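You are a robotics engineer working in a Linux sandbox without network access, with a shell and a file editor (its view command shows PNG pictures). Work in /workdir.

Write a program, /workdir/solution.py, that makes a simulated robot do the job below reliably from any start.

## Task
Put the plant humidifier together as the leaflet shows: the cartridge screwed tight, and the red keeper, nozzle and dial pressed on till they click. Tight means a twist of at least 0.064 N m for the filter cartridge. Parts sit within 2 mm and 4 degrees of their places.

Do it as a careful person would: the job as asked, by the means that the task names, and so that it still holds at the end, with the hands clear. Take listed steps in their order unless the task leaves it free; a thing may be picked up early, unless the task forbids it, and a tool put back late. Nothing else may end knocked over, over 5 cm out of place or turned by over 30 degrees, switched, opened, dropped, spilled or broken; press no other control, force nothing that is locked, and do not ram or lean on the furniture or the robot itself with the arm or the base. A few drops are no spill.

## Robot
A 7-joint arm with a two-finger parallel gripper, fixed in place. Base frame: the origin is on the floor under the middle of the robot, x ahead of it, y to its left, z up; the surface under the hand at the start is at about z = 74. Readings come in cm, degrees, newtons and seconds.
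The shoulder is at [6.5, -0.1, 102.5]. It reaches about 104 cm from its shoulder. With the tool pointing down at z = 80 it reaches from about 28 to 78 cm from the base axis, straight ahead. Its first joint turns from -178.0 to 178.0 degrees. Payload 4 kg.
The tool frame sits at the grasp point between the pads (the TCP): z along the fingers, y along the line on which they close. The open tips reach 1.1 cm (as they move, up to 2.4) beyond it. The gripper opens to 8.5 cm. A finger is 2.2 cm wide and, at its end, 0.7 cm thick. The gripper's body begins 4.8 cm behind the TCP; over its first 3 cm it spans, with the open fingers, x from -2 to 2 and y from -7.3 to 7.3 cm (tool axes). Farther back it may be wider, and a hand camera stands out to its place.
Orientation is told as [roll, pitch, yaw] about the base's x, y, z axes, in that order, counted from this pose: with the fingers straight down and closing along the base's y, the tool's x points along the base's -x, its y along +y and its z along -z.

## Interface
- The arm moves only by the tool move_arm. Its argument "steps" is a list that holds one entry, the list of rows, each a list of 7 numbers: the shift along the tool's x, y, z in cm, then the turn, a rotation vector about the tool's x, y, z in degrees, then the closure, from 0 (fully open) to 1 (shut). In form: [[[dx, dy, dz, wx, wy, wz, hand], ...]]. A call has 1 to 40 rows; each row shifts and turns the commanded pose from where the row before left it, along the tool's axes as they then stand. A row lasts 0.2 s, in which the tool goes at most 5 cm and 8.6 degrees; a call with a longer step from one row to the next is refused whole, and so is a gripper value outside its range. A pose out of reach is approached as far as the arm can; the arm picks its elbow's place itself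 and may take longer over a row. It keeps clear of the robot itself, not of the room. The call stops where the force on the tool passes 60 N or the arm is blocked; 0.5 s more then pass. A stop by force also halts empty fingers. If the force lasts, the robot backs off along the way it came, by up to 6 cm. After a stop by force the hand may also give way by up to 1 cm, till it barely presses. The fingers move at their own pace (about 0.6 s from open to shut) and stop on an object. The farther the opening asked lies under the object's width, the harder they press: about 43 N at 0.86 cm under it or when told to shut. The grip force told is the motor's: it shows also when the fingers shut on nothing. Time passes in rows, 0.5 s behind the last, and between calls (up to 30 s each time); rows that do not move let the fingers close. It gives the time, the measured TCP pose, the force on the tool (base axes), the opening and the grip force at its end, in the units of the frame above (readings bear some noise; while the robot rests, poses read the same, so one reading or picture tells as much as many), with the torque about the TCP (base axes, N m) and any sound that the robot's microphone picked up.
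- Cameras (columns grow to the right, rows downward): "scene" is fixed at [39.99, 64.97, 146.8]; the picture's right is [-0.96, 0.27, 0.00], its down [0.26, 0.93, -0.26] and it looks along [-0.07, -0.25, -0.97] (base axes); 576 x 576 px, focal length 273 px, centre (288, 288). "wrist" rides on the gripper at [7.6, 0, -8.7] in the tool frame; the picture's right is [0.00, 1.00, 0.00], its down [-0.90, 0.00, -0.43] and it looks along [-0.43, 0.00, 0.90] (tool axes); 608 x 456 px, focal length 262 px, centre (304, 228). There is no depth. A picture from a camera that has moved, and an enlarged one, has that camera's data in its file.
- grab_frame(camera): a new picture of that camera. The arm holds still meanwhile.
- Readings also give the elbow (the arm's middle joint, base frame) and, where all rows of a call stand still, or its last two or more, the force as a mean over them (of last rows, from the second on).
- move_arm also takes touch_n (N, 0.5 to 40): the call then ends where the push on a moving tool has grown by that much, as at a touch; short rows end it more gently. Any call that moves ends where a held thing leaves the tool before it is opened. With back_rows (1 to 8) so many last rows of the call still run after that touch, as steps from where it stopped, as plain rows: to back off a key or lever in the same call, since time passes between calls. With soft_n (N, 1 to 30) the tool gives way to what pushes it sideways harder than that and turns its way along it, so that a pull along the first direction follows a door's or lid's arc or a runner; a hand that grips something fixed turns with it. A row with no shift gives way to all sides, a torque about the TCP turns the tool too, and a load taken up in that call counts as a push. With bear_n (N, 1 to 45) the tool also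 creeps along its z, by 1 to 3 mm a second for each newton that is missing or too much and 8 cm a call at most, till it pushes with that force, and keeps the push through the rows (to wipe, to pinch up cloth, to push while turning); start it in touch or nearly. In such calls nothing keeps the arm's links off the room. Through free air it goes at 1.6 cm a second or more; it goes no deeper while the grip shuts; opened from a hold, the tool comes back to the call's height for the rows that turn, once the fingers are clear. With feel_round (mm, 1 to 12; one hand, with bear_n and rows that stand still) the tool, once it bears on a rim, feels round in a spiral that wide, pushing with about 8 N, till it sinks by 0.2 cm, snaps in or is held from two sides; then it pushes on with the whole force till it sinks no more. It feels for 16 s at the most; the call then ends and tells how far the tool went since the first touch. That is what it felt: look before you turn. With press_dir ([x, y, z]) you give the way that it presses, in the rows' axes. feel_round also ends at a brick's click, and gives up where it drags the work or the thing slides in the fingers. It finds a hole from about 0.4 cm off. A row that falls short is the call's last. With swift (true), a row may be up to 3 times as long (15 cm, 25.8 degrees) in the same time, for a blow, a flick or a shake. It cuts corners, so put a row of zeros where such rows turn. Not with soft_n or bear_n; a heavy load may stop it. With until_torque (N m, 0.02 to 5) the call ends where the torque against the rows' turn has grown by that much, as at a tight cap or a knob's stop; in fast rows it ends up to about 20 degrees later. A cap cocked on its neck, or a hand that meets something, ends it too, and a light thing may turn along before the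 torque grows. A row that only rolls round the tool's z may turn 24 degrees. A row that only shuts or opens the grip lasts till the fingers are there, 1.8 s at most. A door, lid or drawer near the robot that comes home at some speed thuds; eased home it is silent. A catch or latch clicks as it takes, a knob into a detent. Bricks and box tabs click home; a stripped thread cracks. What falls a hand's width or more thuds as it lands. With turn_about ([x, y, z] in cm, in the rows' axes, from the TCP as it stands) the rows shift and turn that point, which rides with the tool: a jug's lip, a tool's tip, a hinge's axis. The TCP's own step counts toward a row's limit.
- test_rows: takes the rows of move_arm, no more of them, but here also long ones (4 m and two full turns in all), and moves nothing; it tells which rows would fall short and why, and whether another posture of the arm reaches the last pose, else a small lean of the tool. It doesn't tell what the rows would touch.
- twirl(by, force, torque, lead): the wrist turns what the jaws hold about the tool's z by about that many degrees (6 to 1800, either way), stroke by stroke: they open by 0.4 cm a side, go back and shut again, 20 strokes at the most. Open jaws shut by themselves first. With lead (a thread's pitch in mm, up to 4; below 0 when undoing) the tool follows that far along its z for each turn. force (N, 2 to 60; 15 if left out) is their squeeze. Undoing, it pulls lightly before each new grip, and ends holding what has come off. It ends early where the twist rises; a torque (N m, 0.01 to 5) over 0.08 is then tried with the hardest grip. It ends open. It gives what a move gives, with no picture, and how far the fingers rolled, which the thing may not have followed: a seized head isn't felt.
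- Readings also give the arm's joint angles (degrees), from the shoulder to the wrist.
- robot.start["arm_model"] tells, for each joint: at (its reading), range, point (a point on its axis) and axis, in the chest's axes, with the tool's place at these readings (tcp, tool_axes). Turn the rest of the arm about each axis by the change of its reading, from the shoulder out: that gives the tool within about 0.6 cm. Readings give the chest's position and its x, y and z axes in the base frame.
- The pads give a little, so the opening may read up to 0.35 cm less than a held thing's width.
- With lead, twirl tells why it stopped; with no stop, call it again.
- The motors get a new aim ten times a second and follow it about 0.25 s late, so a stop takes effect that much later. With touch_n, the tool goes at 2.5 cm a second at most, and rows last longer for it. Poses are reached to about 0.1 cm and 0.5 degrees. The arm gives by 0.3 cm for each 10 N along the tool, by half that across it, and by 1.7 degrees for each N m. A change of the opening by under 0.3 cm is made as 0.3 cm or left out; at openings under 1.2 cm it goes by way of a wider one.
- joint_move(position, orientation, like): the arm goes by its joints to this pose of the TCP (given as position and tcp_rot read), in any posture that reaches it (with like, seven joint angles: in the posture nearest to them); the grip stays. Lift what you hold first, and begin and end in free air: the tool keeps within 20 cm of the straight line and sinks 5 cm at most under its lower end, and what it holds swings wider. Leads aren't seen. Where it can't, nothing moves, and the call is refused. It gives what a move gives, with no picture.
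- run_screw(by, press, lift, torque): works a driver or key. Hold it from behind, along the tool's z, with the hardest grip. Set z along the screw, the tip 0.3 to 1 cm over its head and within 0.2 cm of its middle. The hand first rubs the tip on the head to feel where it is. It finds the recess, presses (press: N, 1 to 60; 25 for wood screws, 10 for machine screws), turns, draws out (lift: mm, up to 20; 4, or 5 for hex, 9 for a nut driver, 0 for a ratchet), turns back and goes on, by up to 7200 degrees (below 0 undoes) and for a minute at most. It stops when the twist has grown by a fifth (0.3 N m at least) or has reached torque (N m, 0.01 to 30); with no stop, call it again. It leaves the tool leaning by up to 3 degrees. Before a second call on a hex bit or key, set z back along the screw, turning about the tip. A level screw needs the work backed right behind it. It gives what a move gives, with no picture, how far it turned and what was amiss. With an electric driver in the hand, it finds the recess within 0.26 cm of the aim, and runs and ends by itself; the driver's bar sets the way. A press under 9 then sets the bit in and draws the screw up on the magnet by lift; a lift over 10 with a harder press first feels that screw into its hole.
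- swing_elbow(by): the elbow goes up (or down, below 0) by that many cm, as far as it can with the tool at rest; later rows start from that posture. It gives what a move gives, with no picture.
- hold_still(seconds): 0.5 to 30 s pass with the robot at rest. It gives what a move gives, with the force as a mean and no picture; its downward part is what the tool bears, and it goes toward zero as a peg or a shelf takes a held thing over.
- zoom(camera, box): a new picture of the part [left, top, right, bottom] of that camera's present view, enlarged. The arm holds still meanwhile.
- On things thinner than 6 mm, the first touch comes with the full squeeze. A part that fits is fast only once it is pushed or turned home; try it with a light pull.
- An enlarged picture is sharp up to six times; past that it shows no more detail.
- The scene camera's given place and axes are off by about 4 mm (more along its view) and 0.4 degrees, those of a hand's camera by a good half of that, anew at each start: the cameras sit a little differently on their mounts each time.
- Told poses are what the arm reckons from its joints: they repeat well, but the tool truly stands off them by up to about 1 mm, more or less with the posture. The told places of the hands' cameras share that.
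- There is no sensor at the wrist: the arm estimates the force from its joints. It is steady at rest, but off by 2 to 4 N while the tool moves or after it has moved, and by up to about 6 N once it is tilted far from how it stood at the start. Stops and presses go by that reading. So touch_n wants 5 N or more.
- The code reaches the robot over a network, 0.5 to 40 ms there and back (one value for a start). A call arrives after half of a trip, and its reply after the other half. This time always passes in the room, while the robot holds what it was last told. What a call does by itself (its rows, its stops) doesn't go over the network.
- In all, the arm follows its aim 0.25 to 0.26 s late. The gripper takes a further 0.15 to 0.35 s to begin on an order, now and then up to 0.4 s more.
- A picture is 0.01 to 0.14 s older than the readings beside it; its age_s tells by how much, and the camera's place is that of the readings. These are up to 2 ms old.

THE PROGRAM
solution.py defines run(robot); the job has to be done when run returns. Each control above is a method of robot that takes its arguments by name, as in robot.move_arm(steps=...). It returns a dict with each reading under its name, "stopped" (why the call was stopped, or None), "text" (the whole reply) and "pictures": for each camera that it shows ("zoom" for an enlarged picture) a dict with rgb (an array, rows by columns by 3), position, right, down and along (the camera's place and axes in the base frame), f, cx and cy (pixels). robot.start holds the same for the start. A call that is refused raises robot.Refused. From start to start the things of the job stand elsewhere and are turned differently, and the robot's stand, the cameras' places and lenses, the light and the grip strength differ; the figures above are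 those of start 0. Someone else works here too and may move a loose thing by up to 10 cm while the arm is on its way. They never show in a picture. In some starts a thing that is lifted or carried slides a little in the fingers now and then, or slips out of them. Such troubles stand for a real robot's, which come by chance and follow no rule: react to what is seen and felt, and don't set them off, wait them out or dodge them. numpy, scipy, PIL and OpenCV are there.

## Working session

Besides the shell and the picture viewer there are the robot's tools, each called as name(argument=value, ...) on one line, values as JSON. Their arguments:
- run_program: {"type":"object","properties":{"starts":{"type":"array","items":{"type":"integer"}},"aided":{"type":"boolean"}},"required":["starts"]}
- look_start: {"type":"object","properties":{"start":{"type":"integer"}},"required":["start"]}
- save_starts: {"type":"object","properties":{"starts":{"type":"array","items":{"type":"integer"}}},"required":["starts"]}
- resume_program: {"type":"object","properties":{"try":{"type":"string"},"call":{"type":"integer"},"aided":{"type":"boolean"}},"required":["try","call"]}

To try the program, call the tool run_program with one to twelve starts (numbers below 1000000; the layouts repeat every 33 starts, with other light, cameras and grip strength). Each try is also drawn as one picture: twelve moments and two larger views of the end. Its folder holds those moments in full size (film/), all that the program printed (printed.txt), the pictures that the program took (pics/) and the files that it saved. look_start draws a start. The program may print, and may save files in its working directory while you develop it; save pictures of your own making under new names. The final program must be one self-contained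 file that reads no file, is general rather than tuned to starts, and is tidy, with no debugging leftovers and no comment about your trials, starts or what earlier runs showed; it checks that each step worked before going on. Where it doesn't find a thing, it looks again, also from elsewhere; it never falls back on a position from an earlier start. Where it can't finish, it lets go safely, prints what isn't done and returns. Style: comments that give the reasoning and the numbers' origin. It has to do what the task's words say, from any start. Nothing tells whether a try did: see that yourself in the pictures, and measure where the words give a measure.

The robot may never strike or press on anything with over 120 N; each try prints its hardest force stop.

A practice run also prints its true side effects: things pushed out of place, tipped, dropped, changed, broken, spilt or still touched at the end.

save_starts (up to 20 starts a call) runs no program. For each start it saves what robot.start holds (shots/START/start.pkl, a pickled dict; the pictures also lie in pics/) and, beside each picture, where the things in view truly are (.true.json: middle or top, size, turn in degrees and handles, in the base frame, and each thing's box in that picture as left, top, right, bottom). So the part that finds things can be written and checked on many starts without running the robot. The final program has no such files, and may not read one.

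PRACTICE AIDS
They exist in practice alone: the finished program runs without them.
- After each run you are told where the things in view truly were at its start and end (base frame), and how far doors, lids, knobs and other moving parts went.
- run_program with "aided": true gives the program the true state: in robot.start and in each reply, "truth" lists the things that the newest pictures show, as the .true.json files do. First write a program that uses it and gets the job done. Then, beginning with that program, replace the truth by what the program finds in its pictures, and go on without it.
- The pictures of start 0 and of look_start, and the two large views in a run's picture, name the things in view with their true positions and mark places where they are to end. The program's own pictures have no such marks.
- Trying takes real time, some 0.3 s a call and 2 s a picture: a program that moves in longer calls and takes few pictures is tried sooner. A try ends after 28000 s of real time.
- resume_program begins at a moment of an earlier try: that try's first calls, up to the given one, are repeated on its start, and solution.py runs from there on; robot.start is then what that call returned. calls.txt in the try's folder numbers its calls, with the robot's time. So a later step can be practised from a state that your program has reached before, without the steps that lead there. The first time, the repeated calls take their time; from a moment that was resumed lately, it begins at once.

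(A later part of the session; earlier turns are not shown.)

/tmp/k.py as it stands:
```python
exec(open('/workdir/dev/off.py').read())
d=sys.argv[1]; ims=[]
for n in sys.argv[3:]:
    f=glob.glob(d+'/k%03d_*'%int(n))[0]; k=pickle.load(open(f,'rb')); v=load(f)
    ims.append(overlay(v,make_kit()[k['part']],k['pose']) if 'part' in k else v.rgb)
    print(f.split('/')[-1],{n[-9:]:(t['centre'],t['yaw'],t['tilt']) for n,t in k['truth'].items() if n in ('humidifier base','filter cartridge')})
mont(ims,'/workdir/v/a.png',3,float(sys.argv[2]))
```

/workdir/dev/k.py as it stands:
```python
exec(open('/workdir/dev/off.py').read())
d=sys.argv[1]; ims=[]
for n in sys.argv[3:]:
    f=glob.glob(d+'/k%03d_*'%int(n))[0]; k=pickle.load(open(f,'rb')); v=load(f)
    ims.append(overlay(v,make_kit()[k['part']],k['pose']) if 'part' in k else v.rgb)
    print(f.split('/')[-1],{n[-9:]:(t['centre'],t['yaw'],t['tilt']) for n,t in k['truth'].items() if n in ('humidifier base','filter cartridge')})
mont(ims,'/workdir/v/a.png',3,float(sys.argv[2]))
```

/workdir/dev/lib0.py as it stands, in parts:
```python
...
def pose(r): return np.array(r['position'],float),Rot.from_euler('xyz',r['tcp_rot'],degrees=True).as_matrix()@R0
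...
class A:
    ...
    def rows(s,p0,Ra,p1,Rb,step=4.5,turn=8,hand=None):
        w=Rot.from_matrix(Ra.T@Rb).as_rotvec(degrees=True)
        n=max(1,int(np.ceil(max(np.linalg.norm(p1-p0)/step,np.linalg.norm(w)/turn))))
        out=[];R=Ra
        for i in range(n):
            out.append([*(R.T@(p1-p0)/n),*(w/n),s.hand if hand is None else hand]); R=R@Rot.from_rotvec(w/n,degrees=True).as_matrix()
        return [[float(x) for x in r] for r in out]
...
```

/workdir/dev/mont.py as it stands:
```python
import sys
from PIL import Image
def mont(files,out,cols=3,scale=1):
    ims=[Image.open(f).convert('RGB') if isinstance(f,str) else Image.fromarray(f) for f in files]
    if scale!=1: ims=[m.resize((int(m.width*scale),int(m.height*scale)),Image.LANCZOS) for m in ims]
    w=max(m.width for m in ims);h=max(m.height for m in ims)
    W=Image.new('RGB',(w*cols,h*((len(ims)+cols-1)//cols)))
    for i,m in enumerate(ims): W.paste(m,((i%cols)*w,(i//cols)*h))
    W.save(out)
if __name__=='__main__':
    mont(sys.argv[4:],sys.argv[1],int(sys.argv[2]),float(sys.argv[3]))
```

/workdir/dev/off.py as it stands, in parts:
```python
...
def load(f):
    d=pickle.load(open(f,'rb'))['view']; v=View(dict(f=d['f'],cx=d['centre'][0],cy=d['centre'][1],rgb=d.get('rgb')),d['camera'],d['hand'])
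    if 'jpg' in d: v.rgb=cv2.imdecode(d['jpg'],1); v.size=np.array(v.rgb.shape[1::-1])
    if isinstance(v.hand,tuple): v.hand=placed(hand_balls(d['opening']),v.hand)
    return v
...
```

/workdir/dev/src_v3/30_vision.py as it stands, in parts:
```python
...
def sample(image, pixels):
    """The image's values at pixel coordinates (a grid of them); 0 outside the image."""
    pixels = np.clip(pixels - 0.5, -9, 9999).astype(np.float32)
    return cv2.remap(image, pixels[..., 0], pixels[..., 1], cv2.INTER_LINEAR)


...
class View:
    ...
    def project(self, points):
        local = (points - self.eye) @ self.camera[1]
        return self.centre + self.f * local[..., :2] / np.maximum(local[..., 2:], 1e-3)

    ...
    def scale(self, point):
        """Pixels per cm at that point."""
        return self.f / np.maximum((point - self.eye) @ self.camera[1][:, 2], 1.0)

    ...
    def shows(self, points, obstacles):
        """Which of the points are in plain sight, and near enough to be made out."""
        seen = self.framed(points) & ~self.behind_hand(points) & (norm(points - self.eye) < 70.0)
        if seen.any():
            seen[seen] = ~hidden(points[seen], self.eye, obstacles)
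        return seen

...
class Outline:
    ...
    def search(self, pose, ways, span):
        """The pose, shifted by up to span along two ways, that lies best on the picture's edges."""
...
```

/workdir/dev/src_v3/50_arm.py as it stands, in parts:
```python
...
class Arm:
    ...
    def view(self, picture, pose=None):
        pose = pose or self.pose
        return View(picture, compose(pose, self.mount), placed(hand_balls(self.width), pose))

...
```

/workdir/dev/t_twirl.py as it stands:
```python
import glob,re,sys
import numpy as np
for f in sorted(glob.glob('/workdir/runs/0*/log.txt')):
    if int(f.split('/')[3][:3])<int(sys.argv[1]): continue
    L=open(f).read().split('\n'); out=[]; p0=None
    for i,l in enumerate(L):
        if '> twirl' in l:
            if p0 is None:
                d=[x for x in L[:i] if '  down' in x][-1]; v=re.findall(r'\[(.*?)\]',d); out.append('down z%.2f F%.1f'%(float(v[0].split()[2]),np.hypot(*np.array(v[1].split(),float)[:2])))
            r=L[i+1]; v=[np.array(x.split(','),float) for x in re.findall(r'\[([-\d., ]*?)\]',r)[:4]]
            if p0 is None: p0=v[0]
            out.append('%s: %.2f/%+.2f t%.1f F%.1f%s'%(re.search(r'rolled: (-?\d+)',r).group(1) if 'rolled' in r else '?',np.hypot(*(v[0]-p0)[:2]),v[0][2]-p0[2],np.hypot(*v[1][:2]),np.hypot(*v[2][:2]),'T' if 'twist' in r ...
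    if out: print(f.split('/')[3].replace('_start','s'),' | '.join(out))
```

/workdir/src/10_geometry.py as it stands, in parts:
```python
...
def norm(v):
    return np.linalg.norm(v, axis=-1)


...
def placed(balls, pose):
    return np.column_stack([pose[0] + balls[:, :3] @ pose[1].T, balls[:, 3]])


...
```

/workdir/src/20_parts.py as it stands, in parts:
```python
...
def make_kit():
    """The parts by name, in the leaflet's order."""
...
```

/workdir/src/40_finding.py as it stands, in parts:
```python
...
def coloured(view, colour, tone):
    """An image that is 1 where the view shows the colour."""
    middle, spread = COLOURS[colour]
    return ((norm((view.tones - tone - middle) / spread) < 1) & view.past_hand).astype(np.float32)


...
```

```bash
cd /workdir && python3 dev/t_twirl.py 31 | cut -c1-200; sed -n 136,152p runs/035_start106/log.txt | cut -c1-230; cat dev/devtools.py
```

```text
031s21 down z0.46 F1.1 | 360: 0.00/+0.00 t1.6 F1.6 | 360: 0.05/+0.00 t1.5 F0.8 | 323: 0.11/-0.10 t1.8 F0.6T | 2: 0.11/-0.08 t1.8 F1.1T
031s34 down z0.40 F1.2 | 360: 0.00/+0.00 t0.2 F1.0 | 360: 0.03/-0.05 t0.9 F0.9 | 325: 0.06/-0.06 t1.2 F0.4T | 2: 0.09/-0.05 t1.3 F1.3T
031s37 down z0.39 F1.5 | 360: 0.00/+0.00 t1.0 F0.3 | 360: 0.03/-0.13 t2.0 F0.4 | 341: 0.14/-0.21 t1.9 F1.0T | 2: 0.13/-0.20 t1.9 F0.7T
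031s38 down z0.40 F1.4 | 360: 0.00/+0.00 t1.2 F0.5 | 360: 0.05/-0.03 t2.0 F0.8 | 328: 0.19/+0.04 t2.0 F1.6T | 2: 0.18/+0.05 t1.9 F1.1T
031s40 down z0.41 F2.8 | 360: 0.00/+0.00 t0.3 F1.0 | 360: 0.14/-0.03 t1.0 F1.9 | 325: 0.22/-0.06 t1.4 F1.3T | 2: 0.23/-0.05 t1.5 F1.6T
031s42 down z0.74 F2.1 | 360: 0.00/+0.00 t0.5 F1.3 | 360: 0.03/-0.05 t0.8 F1.2 | 325: 0.02/-0.12 t1.1 F1.0T | 2: 0.08/-0.11 t1.2 F0.8T
031s45 down z0.45 F1.8 | 360: 0.00/+0.00 t0.7 F1.5 | 360: 0.05/-0.01 t0.9 F0.8 | 324: 0.21/-0.07 t0.6 F0.3T | 2: 0.21/-0.06 t0.6 F1.4T
031s48 down z0.43 F0.7 | 360: 0.00/+0.00 t0.2 F0.6 | 360: 0.12/-0.10 t0.1 F0.8 | 322: 0.06/-0.17 t0.6 F0.5T | 2: 0.05/-0.14 t0.5 F0.8T
031s53 down z0.42 F1.9 | 360: 0.00/+0.00 t1.6 F0.9 | 360: 0.07/+0.01 t1.3 F1.1 | 327: 0.02/+0.00 t2.5 F1.0T | 2: 0.04/+0.04 t2.3 F1.0T
031s55 down z0.73 F1.0 | 360: 0.00/+0.00 t0.7 F3.5 | 360: 0.04/+0.01 t1.5 F2.4 | 350: 0.22/+0.12 t2.0 F2.1T | 2: 0.21/+0.15 t2.2 F2.2T
032s1 down z0.39 F1.8 | 360: 0.00/+0.00 t0.3 F0.9 | 360: 0.04/-0.11 t0.0 F1.3 | 325: 0.02/-0.28 t0.9 F1.0T | 2: 0.04/-0.26 t0.9 F0.7T
032s12 down z0.40 F1.1 | 360: 0.00/+0.00 t1.4 F1.8 | 360: 0.14/+0.17 t1.8 F0.7 | 324: 0.26/+0.21 t1.4 F1.3T | 2: 0.30/+0.22 t1.5 F1.9T
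032s15 down z0.37 F1.2 | 360: 0.00/+0.00 t0.1 F0.3 | 360: 0.11/-0.03 t0.3 F1.2 | 323: 0.07/-0.08 t0.5 F1.9T | 2: 0.05/-0.05 t0.5 F1.8T
032s4 down z0.39 F1.4 | 360: 0.00/+0.00 t1.3 F0.7 | 360: 0.11/-0.09 t2.1 F1.6 | 341: 0.09/-0.11 t2.8 F1.2T | 2: 0.14/-0.09 t2.6 F1.3T
032s7 down z0.43 F1.8 | 360: 0.00/+0.00 t0.9 F1.1 | 360: 0.12/+0.07 t1.8 F1.7 | 326: 0.20/+0.04 t1.5 F1.3T | 1: 0.24/+0.05 t1.6 F0.6T
033s1 down z0.41 F1.7 | 360: 0.00/+0.00 t0.5 F0.2 | 360: 0.13/-0.04 t0.9 F2.0 | 326: 0.36/+0.00 t1.6 F1.2T | 2: 0.36/+0.02 t1.6 F1.6T
033s22 down z0.39 F0.6 | 360: 0.00/+0.00 t1.0 F0.6 | 360: 0.12/-0.04 t1.1 F0.4 | 321: 0.30/+0.00 t1.6 F0.5T | 2: 0.30/+0.02 t1.6 F0.5T
033s37 down z0.38 F0.9 | 360: 0.00/+0.00 t0.7 F0.9 | 360: 0.06/-0.05 t1.0 F0.5 | 341: 0.22/-0.04 t1.1 F0.7T | 2: 0.27/-0.05 t1.1 F1.5T
033s9 down z0.44 F1.2 | 360: 0.00/+0.00 t1.0 F1.0 | 360: 0.38/+0.10 t0.6 F0.4 | 323: 0.38/+0.17 t0.8 F0.3T | 2: 0.37/+0.18 t0.9 F0.5T
035s100 down z0.46 F1.3 | 360: 0.00/+0.00 t0.8 F0.8 | 360: 0.10/+0.03 t1.0 F1.6 | 326: 0.10/-0.01 t1.4 F2.5T | 2: 0.11/-0.02 t1.4 F2.7T
035s101 down z0.35 F3.2 | 360: 0.00/+0.00 t0.6 F1.5 | 360: 0.17/-0.07 t0.9 F0.2 | 325: 0.13/-0.13 t1.4 F0.9T | 1: 0.15/-0.11 t1.4 F0.7T
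035s102 down z0.45 F0.2 | 360: 0.00/+0.00 t0.6 F0.6 | 360: 0.07/-0.12 t0.4 F0.9 | 325: 0.10/-0.27 t1.1 F1.2T | 2: 0.10/-0.26 t1.1 F2.1T
035s103 down z0.40 F1.4 | 360: 0.00/+0.00 t1.2 F0.4 | 360: 0.07/-0.08 t1.1 F0.9 | 341: 0.17/-0.10 t1.3 F1.4T | 2: 0.19/-0.09 t1.3 F1.3T
035s104 down z0.42 F1.9 | 360: 0.00/+0.00 t0.9 F3.2 | 360: 0.04/-0.13 t0.9 F1.0 | 327: 0.06/-0.20 t0.8 F2.3T | 2: 0.08/-0.19 t0.8 F1.1T
035s105 down z0.46 F0.9 | 360: 0.00/+0.00 t0.4 F0.7 | 360: 0.09/-0.14 t0.5 F1.4 | 324: 0.04/-0.11 t1.3 F0.7T | 2: 0.01/-0.05 t1.3 F1.0T
035s106 down z0.45 F3.7 | 360: 0.00/+0.00 t1.8 F0.2 | 360: 0.22/+0.23 t1.9 F2.6 | 259: 0.40/+0.82 t1.9 F2.2X | -880: 1.25/-0.03 t0.1 F0.7
035s107 down z0.44 F0.0 | 360: 0.00/+0.00 t0.7 F0.9 | 360: 0.17/-0.01 t0.7 F0.9 | 322: 0.08/-0.08 t0.8 F1.7T | 2: 0.08/-0.07 t0.8 F1.0T
035s24 down z0.38 F1.2 | 360: 0.00/+0.00 t0.4 F1.2 | 360: 0.04/-0.08 t0.2 F1.6 | 322: 0.08/-0.09 t0.5 F1.6T | 2: 0.08/-0.07 t0.5 F1.8T
035s26 down z0.45 F0.9 | 360: 0.00/+0.00 t0.4 F1.2 | 360: 0.08/-0.11 t0.8 F0.6 | 323: 0.13/-0.20 t1.3 F0.5T | 1: 0.13/-0.18 t1.3 F0.8T
035s28 down z0.42 F2.4 | 360: 0.00/+0.00 t0.9 F1.0 | 360: 0.04/-0.10 t0.8 F0.9 | 350: 0.19/-0.19 t1.5 F1.9T | 2: 0.16/-0.18 t1.5 F1.6T
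035s30 down z0.37 F3.1 | 360: 0.00/+0.00 t1.2 F1.1 | 360: 0.20/+0.07 t0.7 F0.2 | 323: 0.35/+0.18 t1.5 F1.0T | 2: 0.36/+0.21 t1.5 F1.4T
 324   took cartridge 2.57 44.50 miss [ 0.02  0.02 -0.  ]
 324   inward 4 10.61 14.50 [1.5 4.1 1.5]
 326   peek 2 0 2
 331   grip #106 cartridge sup 0.77 fill None moved [ 0.01 -0.03  0.04] turn 0.9 ERR [ 0.04 -0.09  0.1 ] ang 1 tilt 0
 332   measure #107 base sup 0.72 fill 0.48/0.00 moved [-0.05 -0.03  0.  ] turn 0.0 ERR [ 0.   -0.09  0.03] ang -0 tilt 0
 337   grip #108 cartridge sup 0.76 fill None moved [0.03 0.01 0.02] turn 0.1 ERR [ 0.05 -0.09  0.13] ang 1 tilt 1
 341   above [-0.01 -0.03  0.38]
 343   down [ 0.03 -0.07  0.45] [-2.1 -3.   0.1] True
 344    > twirl {'by': 360, 'force': 20, 'torque': 0.078, 'lead': 1.5}
 344    < 527.70 [43.52, 33.63, 82.24] [1.0, 1.5, 86.4] F [-0.18, 0.03, 0.74] M [0.11, -0.06, 0.13] w 3.84 0.10 ['fingers rolled: 360.0', 'strokes: 3']
 345    > twirl {'by': 360, 'force': 20, 'torque': 0.078, 'lead': 1.5}
 345    < 560.50 [43.31, 33.58, 82.47] [1.1, 1.5, 86.4] F [-2.09, 1.54, -1.13] M [-0.23, -0.27, 0.18] w 3.84 0.00 ['fingers rolled: 360.0', 'strokes: 3']
 346    > twirl {'by': 360, 'force': 20, 'torque': 0.078, 'lead': 1.5}
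 346    < 604.40 [43.22, 33.36, 83.06] [1.5, -1.1, -175.3] F [-1.98, 1.06, 0.44] M [-0.17, -0.23, 0.04] w 0.00 35.50 ['fingers rolled: 259.0', 'strokes: 3', 'stopped: the grip shut on nothing']
 350 NOT FAST cartridge 609.40
 351   measure #109 cartridge sup 0.32 fill 0.34/0.00 moved [ 0.37 -0.18  0.  ] turn 0.0 ERR [ 0.6   0.79 -0.07] ang 0 tilt 0 REJECT
 354   station 42.68 41.98 0.02 missing []


import pickle, time, os
np.set_printoptions(suppress=True, precision=2, linewidth=200)
VERBOSE = False
_known = {'stops so far','out of reach, approached as far as the arm can','mean force','text','t','position','tcp_rot','ft_force','moment','grip_width','grip_force','joint angles','elbow','chest position','chest axes','pictures','truth','arm_model',"joints allow a turn about the tool's z of"}
_calls = [0]
def log_call(control, arguments):
    _calls[0] += 1
    if VERBOSE or control == 'twirl': say('   >', control, {k: (len(v[0]) if k == 'steps' else v) for k, v in arguments.items()})
def log_reply(r):
    extra = [l[:130] for l in r['text'].split('\n') if l.split(':')[0] not in _known and 'changed by as much' not in l and l.strip()]
    if VERBOSE or (extra and r['t'] > 0):
        say('   <', r['t'], r['position'], r['tcp_rot'], 'F', r.get('mean force', r['ft_force']), 'M', r['moment'], 'w', r['grip_width'], r['grip_force'], extra or '')
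_count = [0]
def keep(view, name, **more):
    _count[0] += 1
    d = {k: v for k, v in view.__dict__.items() if k in ('f','centre','camera','hand')}
    d['jpg'] = cv2.imencode('.jpg', view.rgb, [cv2.IMWRITE_JPEG_QUALITY, 97])[1]
    pickle.dump(dict(view=d, truth={n: TRUTH[n] for n in FRESH}, **more), open('k%03d_%s.pkl' % (_count[0], name.replace(' ', '_')), 'wb'))
TRUE = {'base':'humidifier base','float ring':'float ring','keeper':'float keeper','cartridge':'filter cartridge','tank':'humidifier tank','pipe':'mist pipe','lid':'tank lid','nozzle':'mist nozzle','dial':'mist dial'}
def true_pose(part, t):
    c = np.array(t['centre'], float)
    if part.name == 'base':
        axes = turn(Z * (t['yaw'] - 90)); return c - axes @ [2.4, 0, 3.0], axes
    axes = np.eye(3) if t['tilt'] < 45 else axes_along(-level(t['yaw']))
    return c - axes[:, 2] * part.height / 2, axes
TRUTH = {}; FRESH = set()
def note_truth(r):
    _calls[0] += 1
    FRESH.clear()
    for t in r.get('truth') or []:
        old = TRUTH.get(t['name'])
        if old and t['name'] in TRUE.values() and t['centre'][2] < 82 and abs(old['centre'][2] - t['centre'][2]) < .2 and norm(np.array(old['centre']) - t['centre']) > 1.5 and old['centre'][2] - 74 < dict(zip(TRUE.values(), (3.2, .9, .9, 1.8, 5.2, 7.7, 1.6, 1.5, 1.1)))[t['name']]: say('  TRUTH moved', t['name'], old['centre'], t['centre'], 'last seen at call', old['call'])
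        t['call'] = _calls[0]
        TRUTH[t['name']] = t; FRESH.add(t['name'])
def log_fit(what, view, part, guess, fit, share, needed, hand=None, **more):
    mid = lambda p: p[0] + p[1][:, 2] * part.height / 2
    out = ['  %s #%d' % (what, _count[0] + 1), part.name, 'sup', fit.support, 'fill', share and '%.2f/%.2f' % tuple(share), 'moved', mid(fit.pose) - mid(guess), 'turn %.1f' % (angle_between(guess[1][:, 2], fit.pose[1][:, 2]) if part.name != 'base' else turn_between(guess[1], fit.pose[1])[2])]
    if TRUE[part.name] in FRESH:
        t = TRUTH[TRUE[part.name]]; tp = true_pose(part, t)
        out += ['ERR', mid(fit.pose) - mid(tp), 'ang %.0f' % (angle_between(tp[1][:, 2], fit.pose[1][:, 2]) if part.name != 'base' else turn_between(tp[1], fit.pose[1])[2]), 'tilt', t['tilt']]
    if fit.support <= needed: out += ['REJECT']
    say(*out)
    keep(view, what + '_' + part.name, part=part.name, pose=fit.pose, guess=guess, hand=hand, support=fit.support, share=share, **more)
def final_truth(job):
    job.arm.snap(); say('END t', job.arm.reply['t'], 'cpu %.0f' % time.process_time())
def say(*a):
    with open('log.txt', 'a') as f: print('%4d' % _calls[0], *[('%.2f' % v if isinstance(v, float) else v) for v in a], file=f)
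```

```bash
cd /workdir && cat > dev/t_find.py <<'EOF'
import glob,re,pickle,sys,collections
import numpy as np
T=collections.defaultdict(list); F=collections.defaultdict(list)
for f in sorted(glob.glob('/workdir/runs/0*/log.txt')):
    if int(f.split('/')[3][:3])<int(sys.argv[1]): continue
    d=f[:-7]
    for l in open(f):
        m=re.search(r'measure #(\d+) (.*?) sup ([\d.]+) fill ([\d.]+)/([\d.]+).*ERR \[(.*?)\]',l)
        if not m: continue
        k=glob.glob(d+'k%03d_*'%int(m.group(1)))
        if not k: continue
        p=pickle.load(open(k[0],'rb'))
        if p.get('span')!=1.6: continue
        e=np.linalg.norm(np.array(m.group(6).split(),float)[:2])
        (T if e<1.5 else F)[m.group(2)].append((float(m.group(3)),float(m.group(4)),float(m.group(5)),d.split('/')[3],int(m.group(1))))
for n in T:
    a=np.array([t[:3] for t in T[n]])
    print(n,len(a),'sup',np.percentile(a[:,0],[0,5,25,50]).round(2),'own',np.percentile(a[:,1],[0,5,10,25,50]).round(2))
    bad=sorted([t for t in F[n] if t[0]>0.35 and t[1]>0.3],reverse=True)
    print('   false',len(F[n]),bad[:8])
EOF
python3 dev/t_find.py 29; cat dev/off.py; python3 - <<'EOF'
import json,glob,collections
c=collections.Counter()
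for f in glob.glob('/workdir/shots/*/pics/*scene*.true.json')+glob.glob('/workdir/shots/*/*scene*.true.json'):
    t=json.load(open(f))
    for x in (t if isinstance(t,list) else t.get('things',[])): c[x['name']]+=1
print(c)
EOF
```

```text
base 42 sup [0.54 0.7  0.77 0.78] own [0.36 0.73 0.79 0.85 0.94]
   false 2 []
float ring 42 sup [0.68 0.77 0.86 0.89] own [0.76 0.91 0.91 0.96 1.  ]
   false 0 []
keeper 51 sup [0.59 0.79 0.86 0.9 ] own [0.68 0.97 1.   1.   1.  ]
   false 0 []
cartridge 40 sup [0.6  0.62 0.77 0.81] own [0.36 0.8  0.83 0.94 0.96]
   false 0 []
tank 43 sup [0.43 0.45 0.75 0.8 ] own [0.65 0.68 0.69 0.76 0.83]
   false 0 []
pipe 39 sup [0.66 0.79 0.85 0.87] own [0.49 0.57 0.61 0.74 0.87]
   false 8 [(0.46, 0.93, 0.0, '032_start1', 172), (0.43, 0.89, 0.0, '032_start1', 179), (0.4, 0.7, 0.08, '032_start15', 134)]
lid 36 sup [0.73 0.83 0.88 0.89] own [0.79 0.9  0.92 0.97 1.  ]
   false 8 []
nozzle 43 sup [0.45 0.54 0.69 0.73] own [0.55 0.79 0.88 0.98 1.  ]
   false 344 [(0.67, 0.89, 0.0, '035_start24', 197), (0.59, 0.55, 0.0, '035_start24', 11), (0.59, 0.4, 0.01, '035_start24', 501), (0.58, 1.0, 0.0, '035_start24', 144), (0.57, 0.62, 0.0, '035_start24', 229), (0.56, 0.87, 0.0, '035_start24', 166), (0.55, 0.39, 0.04, '035_start24', 451), (0.54, 0.97, 0.0, '035_start24', 364)]
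dial 46 sup [0.54 0.57 0.8  0.84] own [0.51 0.58 0.72 0.96 0.99]
   false 0 []
# offline helper: loads the source files into a namespace
import glob, pickle, sys, os, time
src=''.join(open(f).read() for f in sorted(glob.glob('/workdir/src/*.py')))+open('/workdir/dev/devtools.py').read()
exec(compile(src,'src','exec'))
sys.path.insert(0,'/workdir/dev')
from mont import mont
def load(f):
    d=pickle.load(open(f,'rb'))['view']; v=View(dict(f=d['f'],cx=d['centre'][0],cy=d['centre'][1],rgb=d.get('rgb')),d['camera'],d['hand'])
    if 'jpg' in d: v.rgb=cv2.imdecode(d['jpg'],1); v.size=np.array(v.rgb.shape[1::-1])
    if isinstance(v.hand,tuple): v.hand=placed(hand_balls(d['opening']),v.hand)
    return v
def overlay(view,part,pose,obstacles=(),k=1.0,img=None,col=(255,0,255)):
    im=cv2.resize(view.rgb,None,fx=k,fy=k,interpolation=cv2.INTER_CUBIC) if img is None else img
    o=Outline(view,part,pose,obstacles)
    for p in o.pixels(pose):
        cv2.circle(im,(int(round((p[0]*k-.5)*16)),int(round((p[1]*k-.5)*16))),14,col,-1,cv2.LINE_AA,4)
    return im
GR=float(os.environ.get('GR',2.5))
Counter({'heat sink': 21, 'humidifier base': 20, 'float ring': 20, 'humidifier tank': 20, 'mist pipe': 20, 'tank lid': 20, 'float keeper': 20, 'filter cartridge': 20, 'mist nozzle': 20, 'mist dial': 20, 'thumb knob': 16, 'light module': 8, 'lamp shade': 6, 'white name label': 5, 'purple corm cup': 5, 'purple name label': 4, 'label holder': 4, 'white corm cup': 3})
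```

```bash
cd /workdir && python3 dev/k.py runs/035_start24 0.5 11 197 144 229 166 501 && grep -n "nozzle" runs/035_start24/log.txt | head -30 | cut -c1-170
```

```text
k011_measure_nozzle.pkl {'cartridge': ([14.3, 65.6, 75.3], 48.0, 90), 'fier base': ([36.2, 53.4, 77.0], -36.0, 0)}
k197_measure_nozzle.pkl {'cartridge': ([40.3, 53.4, 79.0], -126.0, 0), 'fier base': ([36.3, 53.4, 77.0], -36.0, 0)}
k144_measure_nozzle.pkl {'cartridge': ([20.3, 52.6, 75.6], -109.0, 0), 'fier base': ([36.2, 53.4, 77.0], -36.0, 0)}
k229_measure_nozzle.pkl {'cartridge': ([40.3, 53.4, 79.0], -126.0, 0), 'fier base': ([36.3, 53.4, 77.0], -36.0, 0)}
k166_measure_nozzle.pkl {'cartridge': ([40.3, 53.4, 79.0], -126.0, 0), 'fier base': ([36.3, 53.4, 77.0], -36.0, 0)}
k501_measure_nozzle.pkl {'cartridge': ([40.3, 53.4, 79.0], -126.0, 0), 'fier base': ([36.3, 53.4, 77.0], -36.0, 0)}
2:   9   station 48.75 42.00 -0.05 missing ['base', 'float ring', 'keeper', 'cartridge', 'tank', 'pipe', 'lid', 'nozzle', 'dial']
11:  17   measure #10 nozzle sup 0.41 fill 0.86/0.00 moved [-0.42  0.25 -0.05] turn 0.0 ERR [-3.33 39.28  0.  ] ang 0 tilt 0 REJECT
12:  18   measure #11 nozzle sup 0.59 fill 0.55/0.00 moved [-0.6   0.35  0.11] turn 0.0 ERR [-8.61 33.92  0.16] ang 0 tilt 0
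32:  55   measure #28 nozzle sup 0.42 fill 0.94/0.05 moved [-0.44  1.    0.  ] turn 0.0 ERR [-9.04 34.92 -0.02] ang 0 tilt 0 REJECT
34:  57   measure #30 nozzle sup 0.44 fill 0.71/0.04 moved [-1.55  0.69  0.  ] turn 1.5 ERR [-9.92 35.35  0.33] ang 90 tilt 0 REJECT
35:  58   measure #31 nozzle sup 0.44 fill 0.78/0.03 moved [-0.46  0.12  0.  ] turn 0.0 ERR [-10.62  36.51   0.33] ang 90 tilt 0 REJECT
36:  59   measure #32 nozzle sup 0.89 fill 0.00/0.00 moved [ 1.42 -0.78  0.  ] turn 1.6 ERR [40.65 -4.91  0.33] ang 90 tilt 0 REJECT
39:  66   station 67.02 42.17 -44.97 missing ['nozzle']
41:  68   measure #35 nozzle sup 0.41 fill 0.99/0.00 moved [-0.24  0.18  0.  ] turn 0.2 ERR [-8.75 34.02  0.33] ang 90 tilt 0 REJECT
42:  69   measure #36 nozzle sup 0.39 fill 1.00/0.00 moved [-0.23 -0.47  0.  ] turn 0.8 ERR [-8.78 34.1   0.33] ang 90 tilt 0 REJECT
43:  70   measure #37 nozzle sup 0.44 fill 0.59/0.00 moved [0.6  1.43 0.  ] turn 0.5 ERR [-9.78 38.06  0.33] ang 90 tilt 0 REJECT
44:  71   measure #38 nozzle sup 0.46 fill 0.56/0.00 moved [-1.27  0.58  0.  ] turn 0.0 ERR [-9.79 38.07  0.33] ang 90 tilt 0 REJECT
45:  74   station 50.96 62.07 -0.41 missing ['nozzle']
46:  75   measure #40 nozzle sup 0.54 fill 0.76/0.00 moved [-0.02 -0.18  0.  ] turn 0.6 ERR [-8.58 34.51  0.33] ang 90 tilt 0
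68: 125   measure #54 nozzle sup 0.39 fill 1.00/0.00 moved [-0.36 -0.31  0.  ] turn 0.3 ERR [-8.95 34.21  0.33] ang 90 tilt 0 REJECT
70: 127   measure #56 nozzle sup 0.40 fill 0.96/0.00 moved [-0.14 -0.81  0.  ] turn 0.6 ERR [-8.88 34.    0.33] ang 90 tilt 0 REJECT
71: 128   measure #57 nozzle sup 0.40 fill 1.00/0.00 moved [-0.47 -0.31  0.  ] turn 0.8 ERR [-8.89 34.    0.33] ang 90 tilt 0 REJECT
72: 129   measure #58 nozzle sup 0.37 fill 0.75/0.00 moved [ 0.18 -0.55  0.  ] turn 1.2 ERR [-9.67 37.03  0.33] ang 90 tilt 0 REJECT
73: 130   measure #59 nozzle sup 0.94 fill 0.00/0.00 moved [-0.14 -0.53  0.  ] turn 1.1 ERR [48.74 -0.59  0.33] ang 90 tilt 0 REJECT
74: 133   station 68.49 62.20 -45.09 missing ['nozzle']
76: 135   measure #62 nozzle sup 0.41 fill 0.82/0.07 moved [-1.6   1.62  0.  ] turn 0.3 ERR [-10.4   36.52   0.33] ang 90 tilt 0 REJECT
77: 136   measure #63 nozzle sup 0.40 fill 0.91/0.05 moved [-0.24  0.85  0.  ] turn 0.2 ERR [-9.92 36.87  0.33] ang 90 tilt 0 REJECT
78: 137   measure #64 nozzle sup 0.82 fill 0.00/0.00 moved [ 1.38 -0.82  0.  ] turn 3.4 ERR [40.81 -5.14  0.33] ang 90 tilt 0 REJECT
80: 142   station 53.81 61.86 44.79 missing ['nozzle']
81: 143   measure #66 nozzle sup 0.42 fill 1.00/0.00 moved [-0.33 -0.1   0.  ] turn 0.4 ERR [-8.54 34.37  0.33] ang 90 tilt 0 REJECT
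82: 144   measure #67 nozzle sup 0.44 fill 0.99/0.00 moved [ 0.1  -0.39  0.  ] turn 0.6 ERR [-8.57 34.45  0.33] ang 90 tilt 0 REJECT
83: 145   measure #68 nozzle sup 0.49 fill 0.51/0.19 moved [0.02 1.6  0.  ] turn 3.1 ERR [-11.99  37.64   0.33] ang 90 tilt 0 REJECT
84: 146   measure #69 nozzle sup 0.41 fill 0.75/0.00 moved [-0.4  -1.48  0.  ] turn 1.1 ERR [-10.58  36.65   0.33] ang 90 tilt 0 REJECT
85: 147   measure #70 nozzle sup 0.34 fill 0.46/0.53 moved [0.49 1.17 0.  ] turn 0.1 ERR [ -1.66 -10.13   0.33] ang 90 tilt 0 REJECT
87: 150   station 68.51 52.28 -44.96 missing ['nozzle']
```

View /workdir/v/a.png

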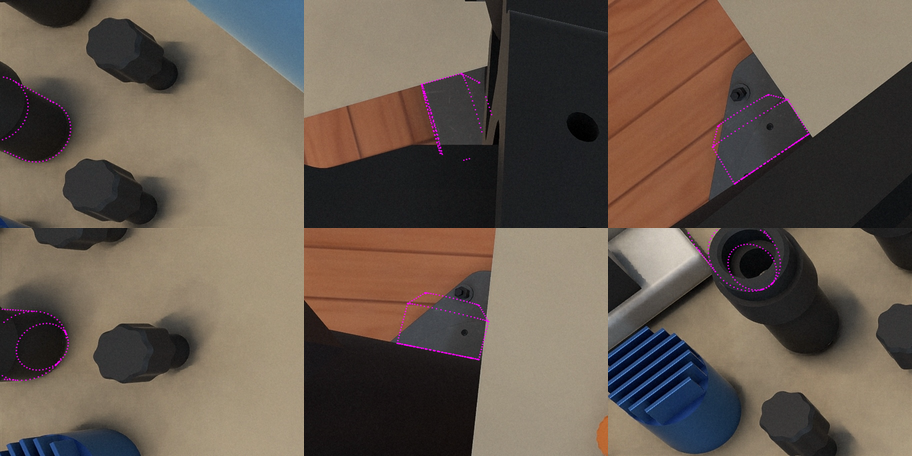

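```bash
cd /workdir && cat > dev/t_find2.py <<'EOF'
exec(open('/workdir/dev/off.py').read())
import collections
kit=make_kit(); rows=[]
for f in sorted(glob.glob('/workdir/runs/0*/log.txt')):
    if int(f.split('/')[3][:3])<29: continue
    d=f[:-7]
    for l in open(f):
        m=re.search(r'measure #(\d+) (.*?) sup ([\d.]+) fill ([\d.]+)/([\d.]+).*ERR \[(.*?)\]',l)
        if not m or float(m.group(3))<0.42 or float(m.group(4))<0.3: continue
        n=int(m.group(1)); k=glob.glob(d+'k%03d_*'%n)
        if not k: continue
        p=pickle.load(open(k[0],'rb'))
        if p.get('span')!=1.6: continue
        sv=[s for s in sorted(glob.glob(d+'k*_survey.pkl')) if int(s.split('/k')[-1][:3])<n][-1]
        tone=pickle.load(open(sv,'rb'))['tone']
        e=np.linalg.norm(np.array(m.group(6).split(),float)[:2])
        part=kit[m.group(2)]; view=load(k[0]); pose=p['pose']
        balls=placed(part.balls,pose)[:,:3]
        framed=view.shows(balls,[]).mean()
        halo=pose[0]+part.halo@pose[1].T
        rim=cv2.convexHull(view.project(balls).astype(np.float32))
        beyond=np.array([-cv2.pointPolygonTest(rim,tuple(px),True) for px in view.project(halo)])/view.scale(pose[0])
        h=halo[beyond>0.75]
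        if not len(h): h=halo[beyond>=beyond.max()]
        px=view.project(h[None])
        around=sample(coloured(view,part.colour,tone),px).mean(); tab=sample(coloured(view,'table',tone),px).mean()
        rows.append((part.name,e<1.5,float(m.group(3)),float(m.group(4)),framed,around,tab,d.split('/')[3],n))
pickle.dump(rows,open('/workdir/dev/find.pkl','wb'))
for name in kit:
    a=np.array([r[2:7] for r in rows if r[0]==name and r[1]])
    print(name,len(a),'framed',np.percentile(a[:,2],[0,5,10,25]),'around',np.percentile(a[:,3],[100,95,90,50]),'table',np.percentile(a[:,4],[0,5,10,50]))
for r in sorted([r for r in rows if not r[1]],key=lambda r:-r[2])[:60]: print(r[0],np.array(r[2:7]),r[7:])
EOF
python3 dev/t_find2.py
```

```text
base 42 framed [1. 1. 1. 1.] around [0.15 0.06 0.03 0.  ] table [0.53 0.59 0.71 0.95]
float ring 42 framed [1. 1. 1. 1.] around [0.1  0.06 0.04 0.  ] table [0.61 0.67 0.74 0.95]
keeper 51 framed [0.75 1.   1.   1.  ] around [0.08 0.03 0.02 0.  ] table [0.58 0.69 0.89 0.98]
cartridge 40 framed [0.85 1.   1.   1.  ] around [0.04 0.   0.   0.  ] table [0.23 0.37 0.6  0.95]
tank 43 framed [0.78 0.8  0.84 0.96] around [0.03 0.   0.   0.  ] table [0.42 0.53 0.53 0.71]
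pipe 39 framed [0.46 0.56 0.58 0.71] around [0.15 0.07 0.02 0.  ] table [0.2  0.2  0.38 0.57]
lid 36 framed [1. 1. 1. 1.] around [0.03 0.02 0.   0.  ] table [0.72 0.76 0.77 1.  ]
nozzle 43 framed [0.77 0.94 1.   1.  ] around [0.44 0.2  0.04 0.  ] table [0.26 0.4  0.66 0.99]
dial 46 framed [0.61 1.   1.   1.  ] around [0.03 0.02 0.01 0.  ] table [0.44 0.56 0.6  0.94]
nozzle [0.67 0.89 0.93 0.   0.42] ('035_start24', 197)
nozzle [0.59 0.55 0.6  0.17 0.32] ('035_start24', 11)
nozzle [0.59 0.4  0.8  0.46 0.03] ('035_start24', 501)
nozzle [0.58 1.   1.   0.18 0.5 ] ('035_start24', 144)
nozzle [0.57 0.62 0.73 0.18 0.38] ('035_start24', 229)
nozzle [0.56 0.87 1.   0.03 0.5 ] ('035_start24', 166)
nozzle [0.55 0.39 0.8  0.45 0.03] ('035_start24', 451)
nozzle [0.54 0.76 0.83 0.22 0.3 ] ('035_start24', 40)
nozzle [0.54 0.97 1.   0.42 0.07] ('035_start24', 364)
nozzle [0.54 0.73 0.8  0.18 0.4 ] ('035_start24', 532)
nozzle [0.53 0.42 1.   0.4  0.12] ('035_start24', 520)
nozzle [0.52 0.76 1.   0.32 0.41] ('035_start24', 379)
nozzle [0.52 0.3  0.7  0.39 0.03] ('035_start24', 433)
nozzle [0.51 0.38 0.37 0.47 0.02] ('035_start24', 413)
nozzle [0.51 0.34 0.77 0.42 0.03] ('035_start24', 548)
nozzle [0.49 0.51 1.   0.58 0.11] ('035_start24', 68)
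nozzle [0.49 0.61 0.73 0.16 0.39] ('035_start24', 82)
nozzle [0.49 1.   1.   0.15 0.49] ('035_start24', 396)
nozzle [0.48 0.99 1.   0.32 0.52] ('035_start24', 216)
nozzle [0.47 0.39 0.5  0.5  0.04] ('035_start24', 483)
pipe [0.46 0.93 1.   0.23 0.64] ('032_start1', 172)
nozzle [0.46 0.56 0.83 0.39 0.15] ('035_start24', 38)
nozzle [0.46 0.73 0.87 0.19 0.11] ('035_start24', 114)
nozzle [0.46 0.8  1.   0.48 0.2 ] ('035_start24', 116)
nozzle [0.46 0.99 1.   0.4  0.46] ('035_start24', 280)
nozzle [0.45 0.85 1.   0.54 0.25] ('035_start24', 104)
nozzle [0.45 0.79 1.   0.6  0.4 ] ('035_start24', 106)
nozzle [0.45 0.36 1.   0.23 0.36] ('035_start24', 210)
nozzle [0.45 0.99 1.   0.31 0.54] ('035_start24', 212)
nozzle [0.45 0.33 0.8  0.5  0.  ] ('035_start24', 300)
nozzle [0.45 1.   1.   0.16 0.49] ('035_start24', 397)
nozzle [0.45 0.84 1.   0.46 0.01] ('035_start24', 400)
nozzle [0.45 0.82 1.   0.53 0.05] ('035_start24', 402)
nozzle [0.45 0.55 0.87 0.44 0.12] ('035_start24', 432)
nozzle [0.45 0.55 0.9  0.52 0.06] ('035_start24', 500)
nozzle [0.44 0.71 1.   0.69 0.22] ('035_start24', 30)
nozzle [0.44 0.78 1.   0.43 0.57] ('035_start24', 31)
nozzle [0.44 0.59 0.83 0.42 0.15] ('035_start24', 37)
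nozzle [0.44 0.99 1.   0.36 0.55] ('035_start24', 67)
nozzle [0.44 0.79 1.   0.44 0.56] ('035_start24', 78)
nozzle [0.44 0.83 1.   0.43 0.16] ('035_start24', 103)
nozzle [0.44 0.99 1.   0.31 0.54] ('035_start24', 213)
nozzle [0.44 1.   1.   0.3  0.54] ('035_start24', 215)
nozzle [0.44 1.   1.   0.39 0.47] ('035_start24', 278)
nozzle [0.44 0.99 1.   0.32 0.53] ('035_start24', 298)
nozzle [0.44 0.9  1.   0.47 0.53] ('035_start24', 319)
nozzle [0.44 0.66 1.   0.58 0.34] ('035_start24', 361)
nozzle [0.44 0.99 1.   0.36 0.46] ('035_start24', 411)
nozzle [0.44 0.72 0.97 0.41 0.23] ('035_start24', 529)
nozzle [0.43 0.86 1.   0.53 0.22] ('031_start45', 16)
pipe [0.43 0.89 1.   0.22 0.55] ('032_start1', 179)
nozzle [0.43 0.66 1.   0.58 0.32] ('035_start24', 73)
nozzle [0.43 0.78 1.   0.44 0.56] ('035_start24', 80)
nozzle [0.43 0.55 0.8  0.41 0.18] ('035_start24', 97)
nozzle [0.43 0.95 1.   0.38 0.42] ('035_start24', 110)
nozzle [0.43 0.86 1.   0.46 0.15] ('035_start24', 135)
nozzle [0.43 0.99 1.   0.49 0.37] ('035_start24', 142)
nozzle [0.43 0.96 1.   0.41 0.41] ('035_start24', 218)
nozzle [0.43 0.62 0.9  0.48 0.04] ('035_start24', 223)
nozzle [0.43 0.98 1.   0.41 0.45] ('035_start24', 226)
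```

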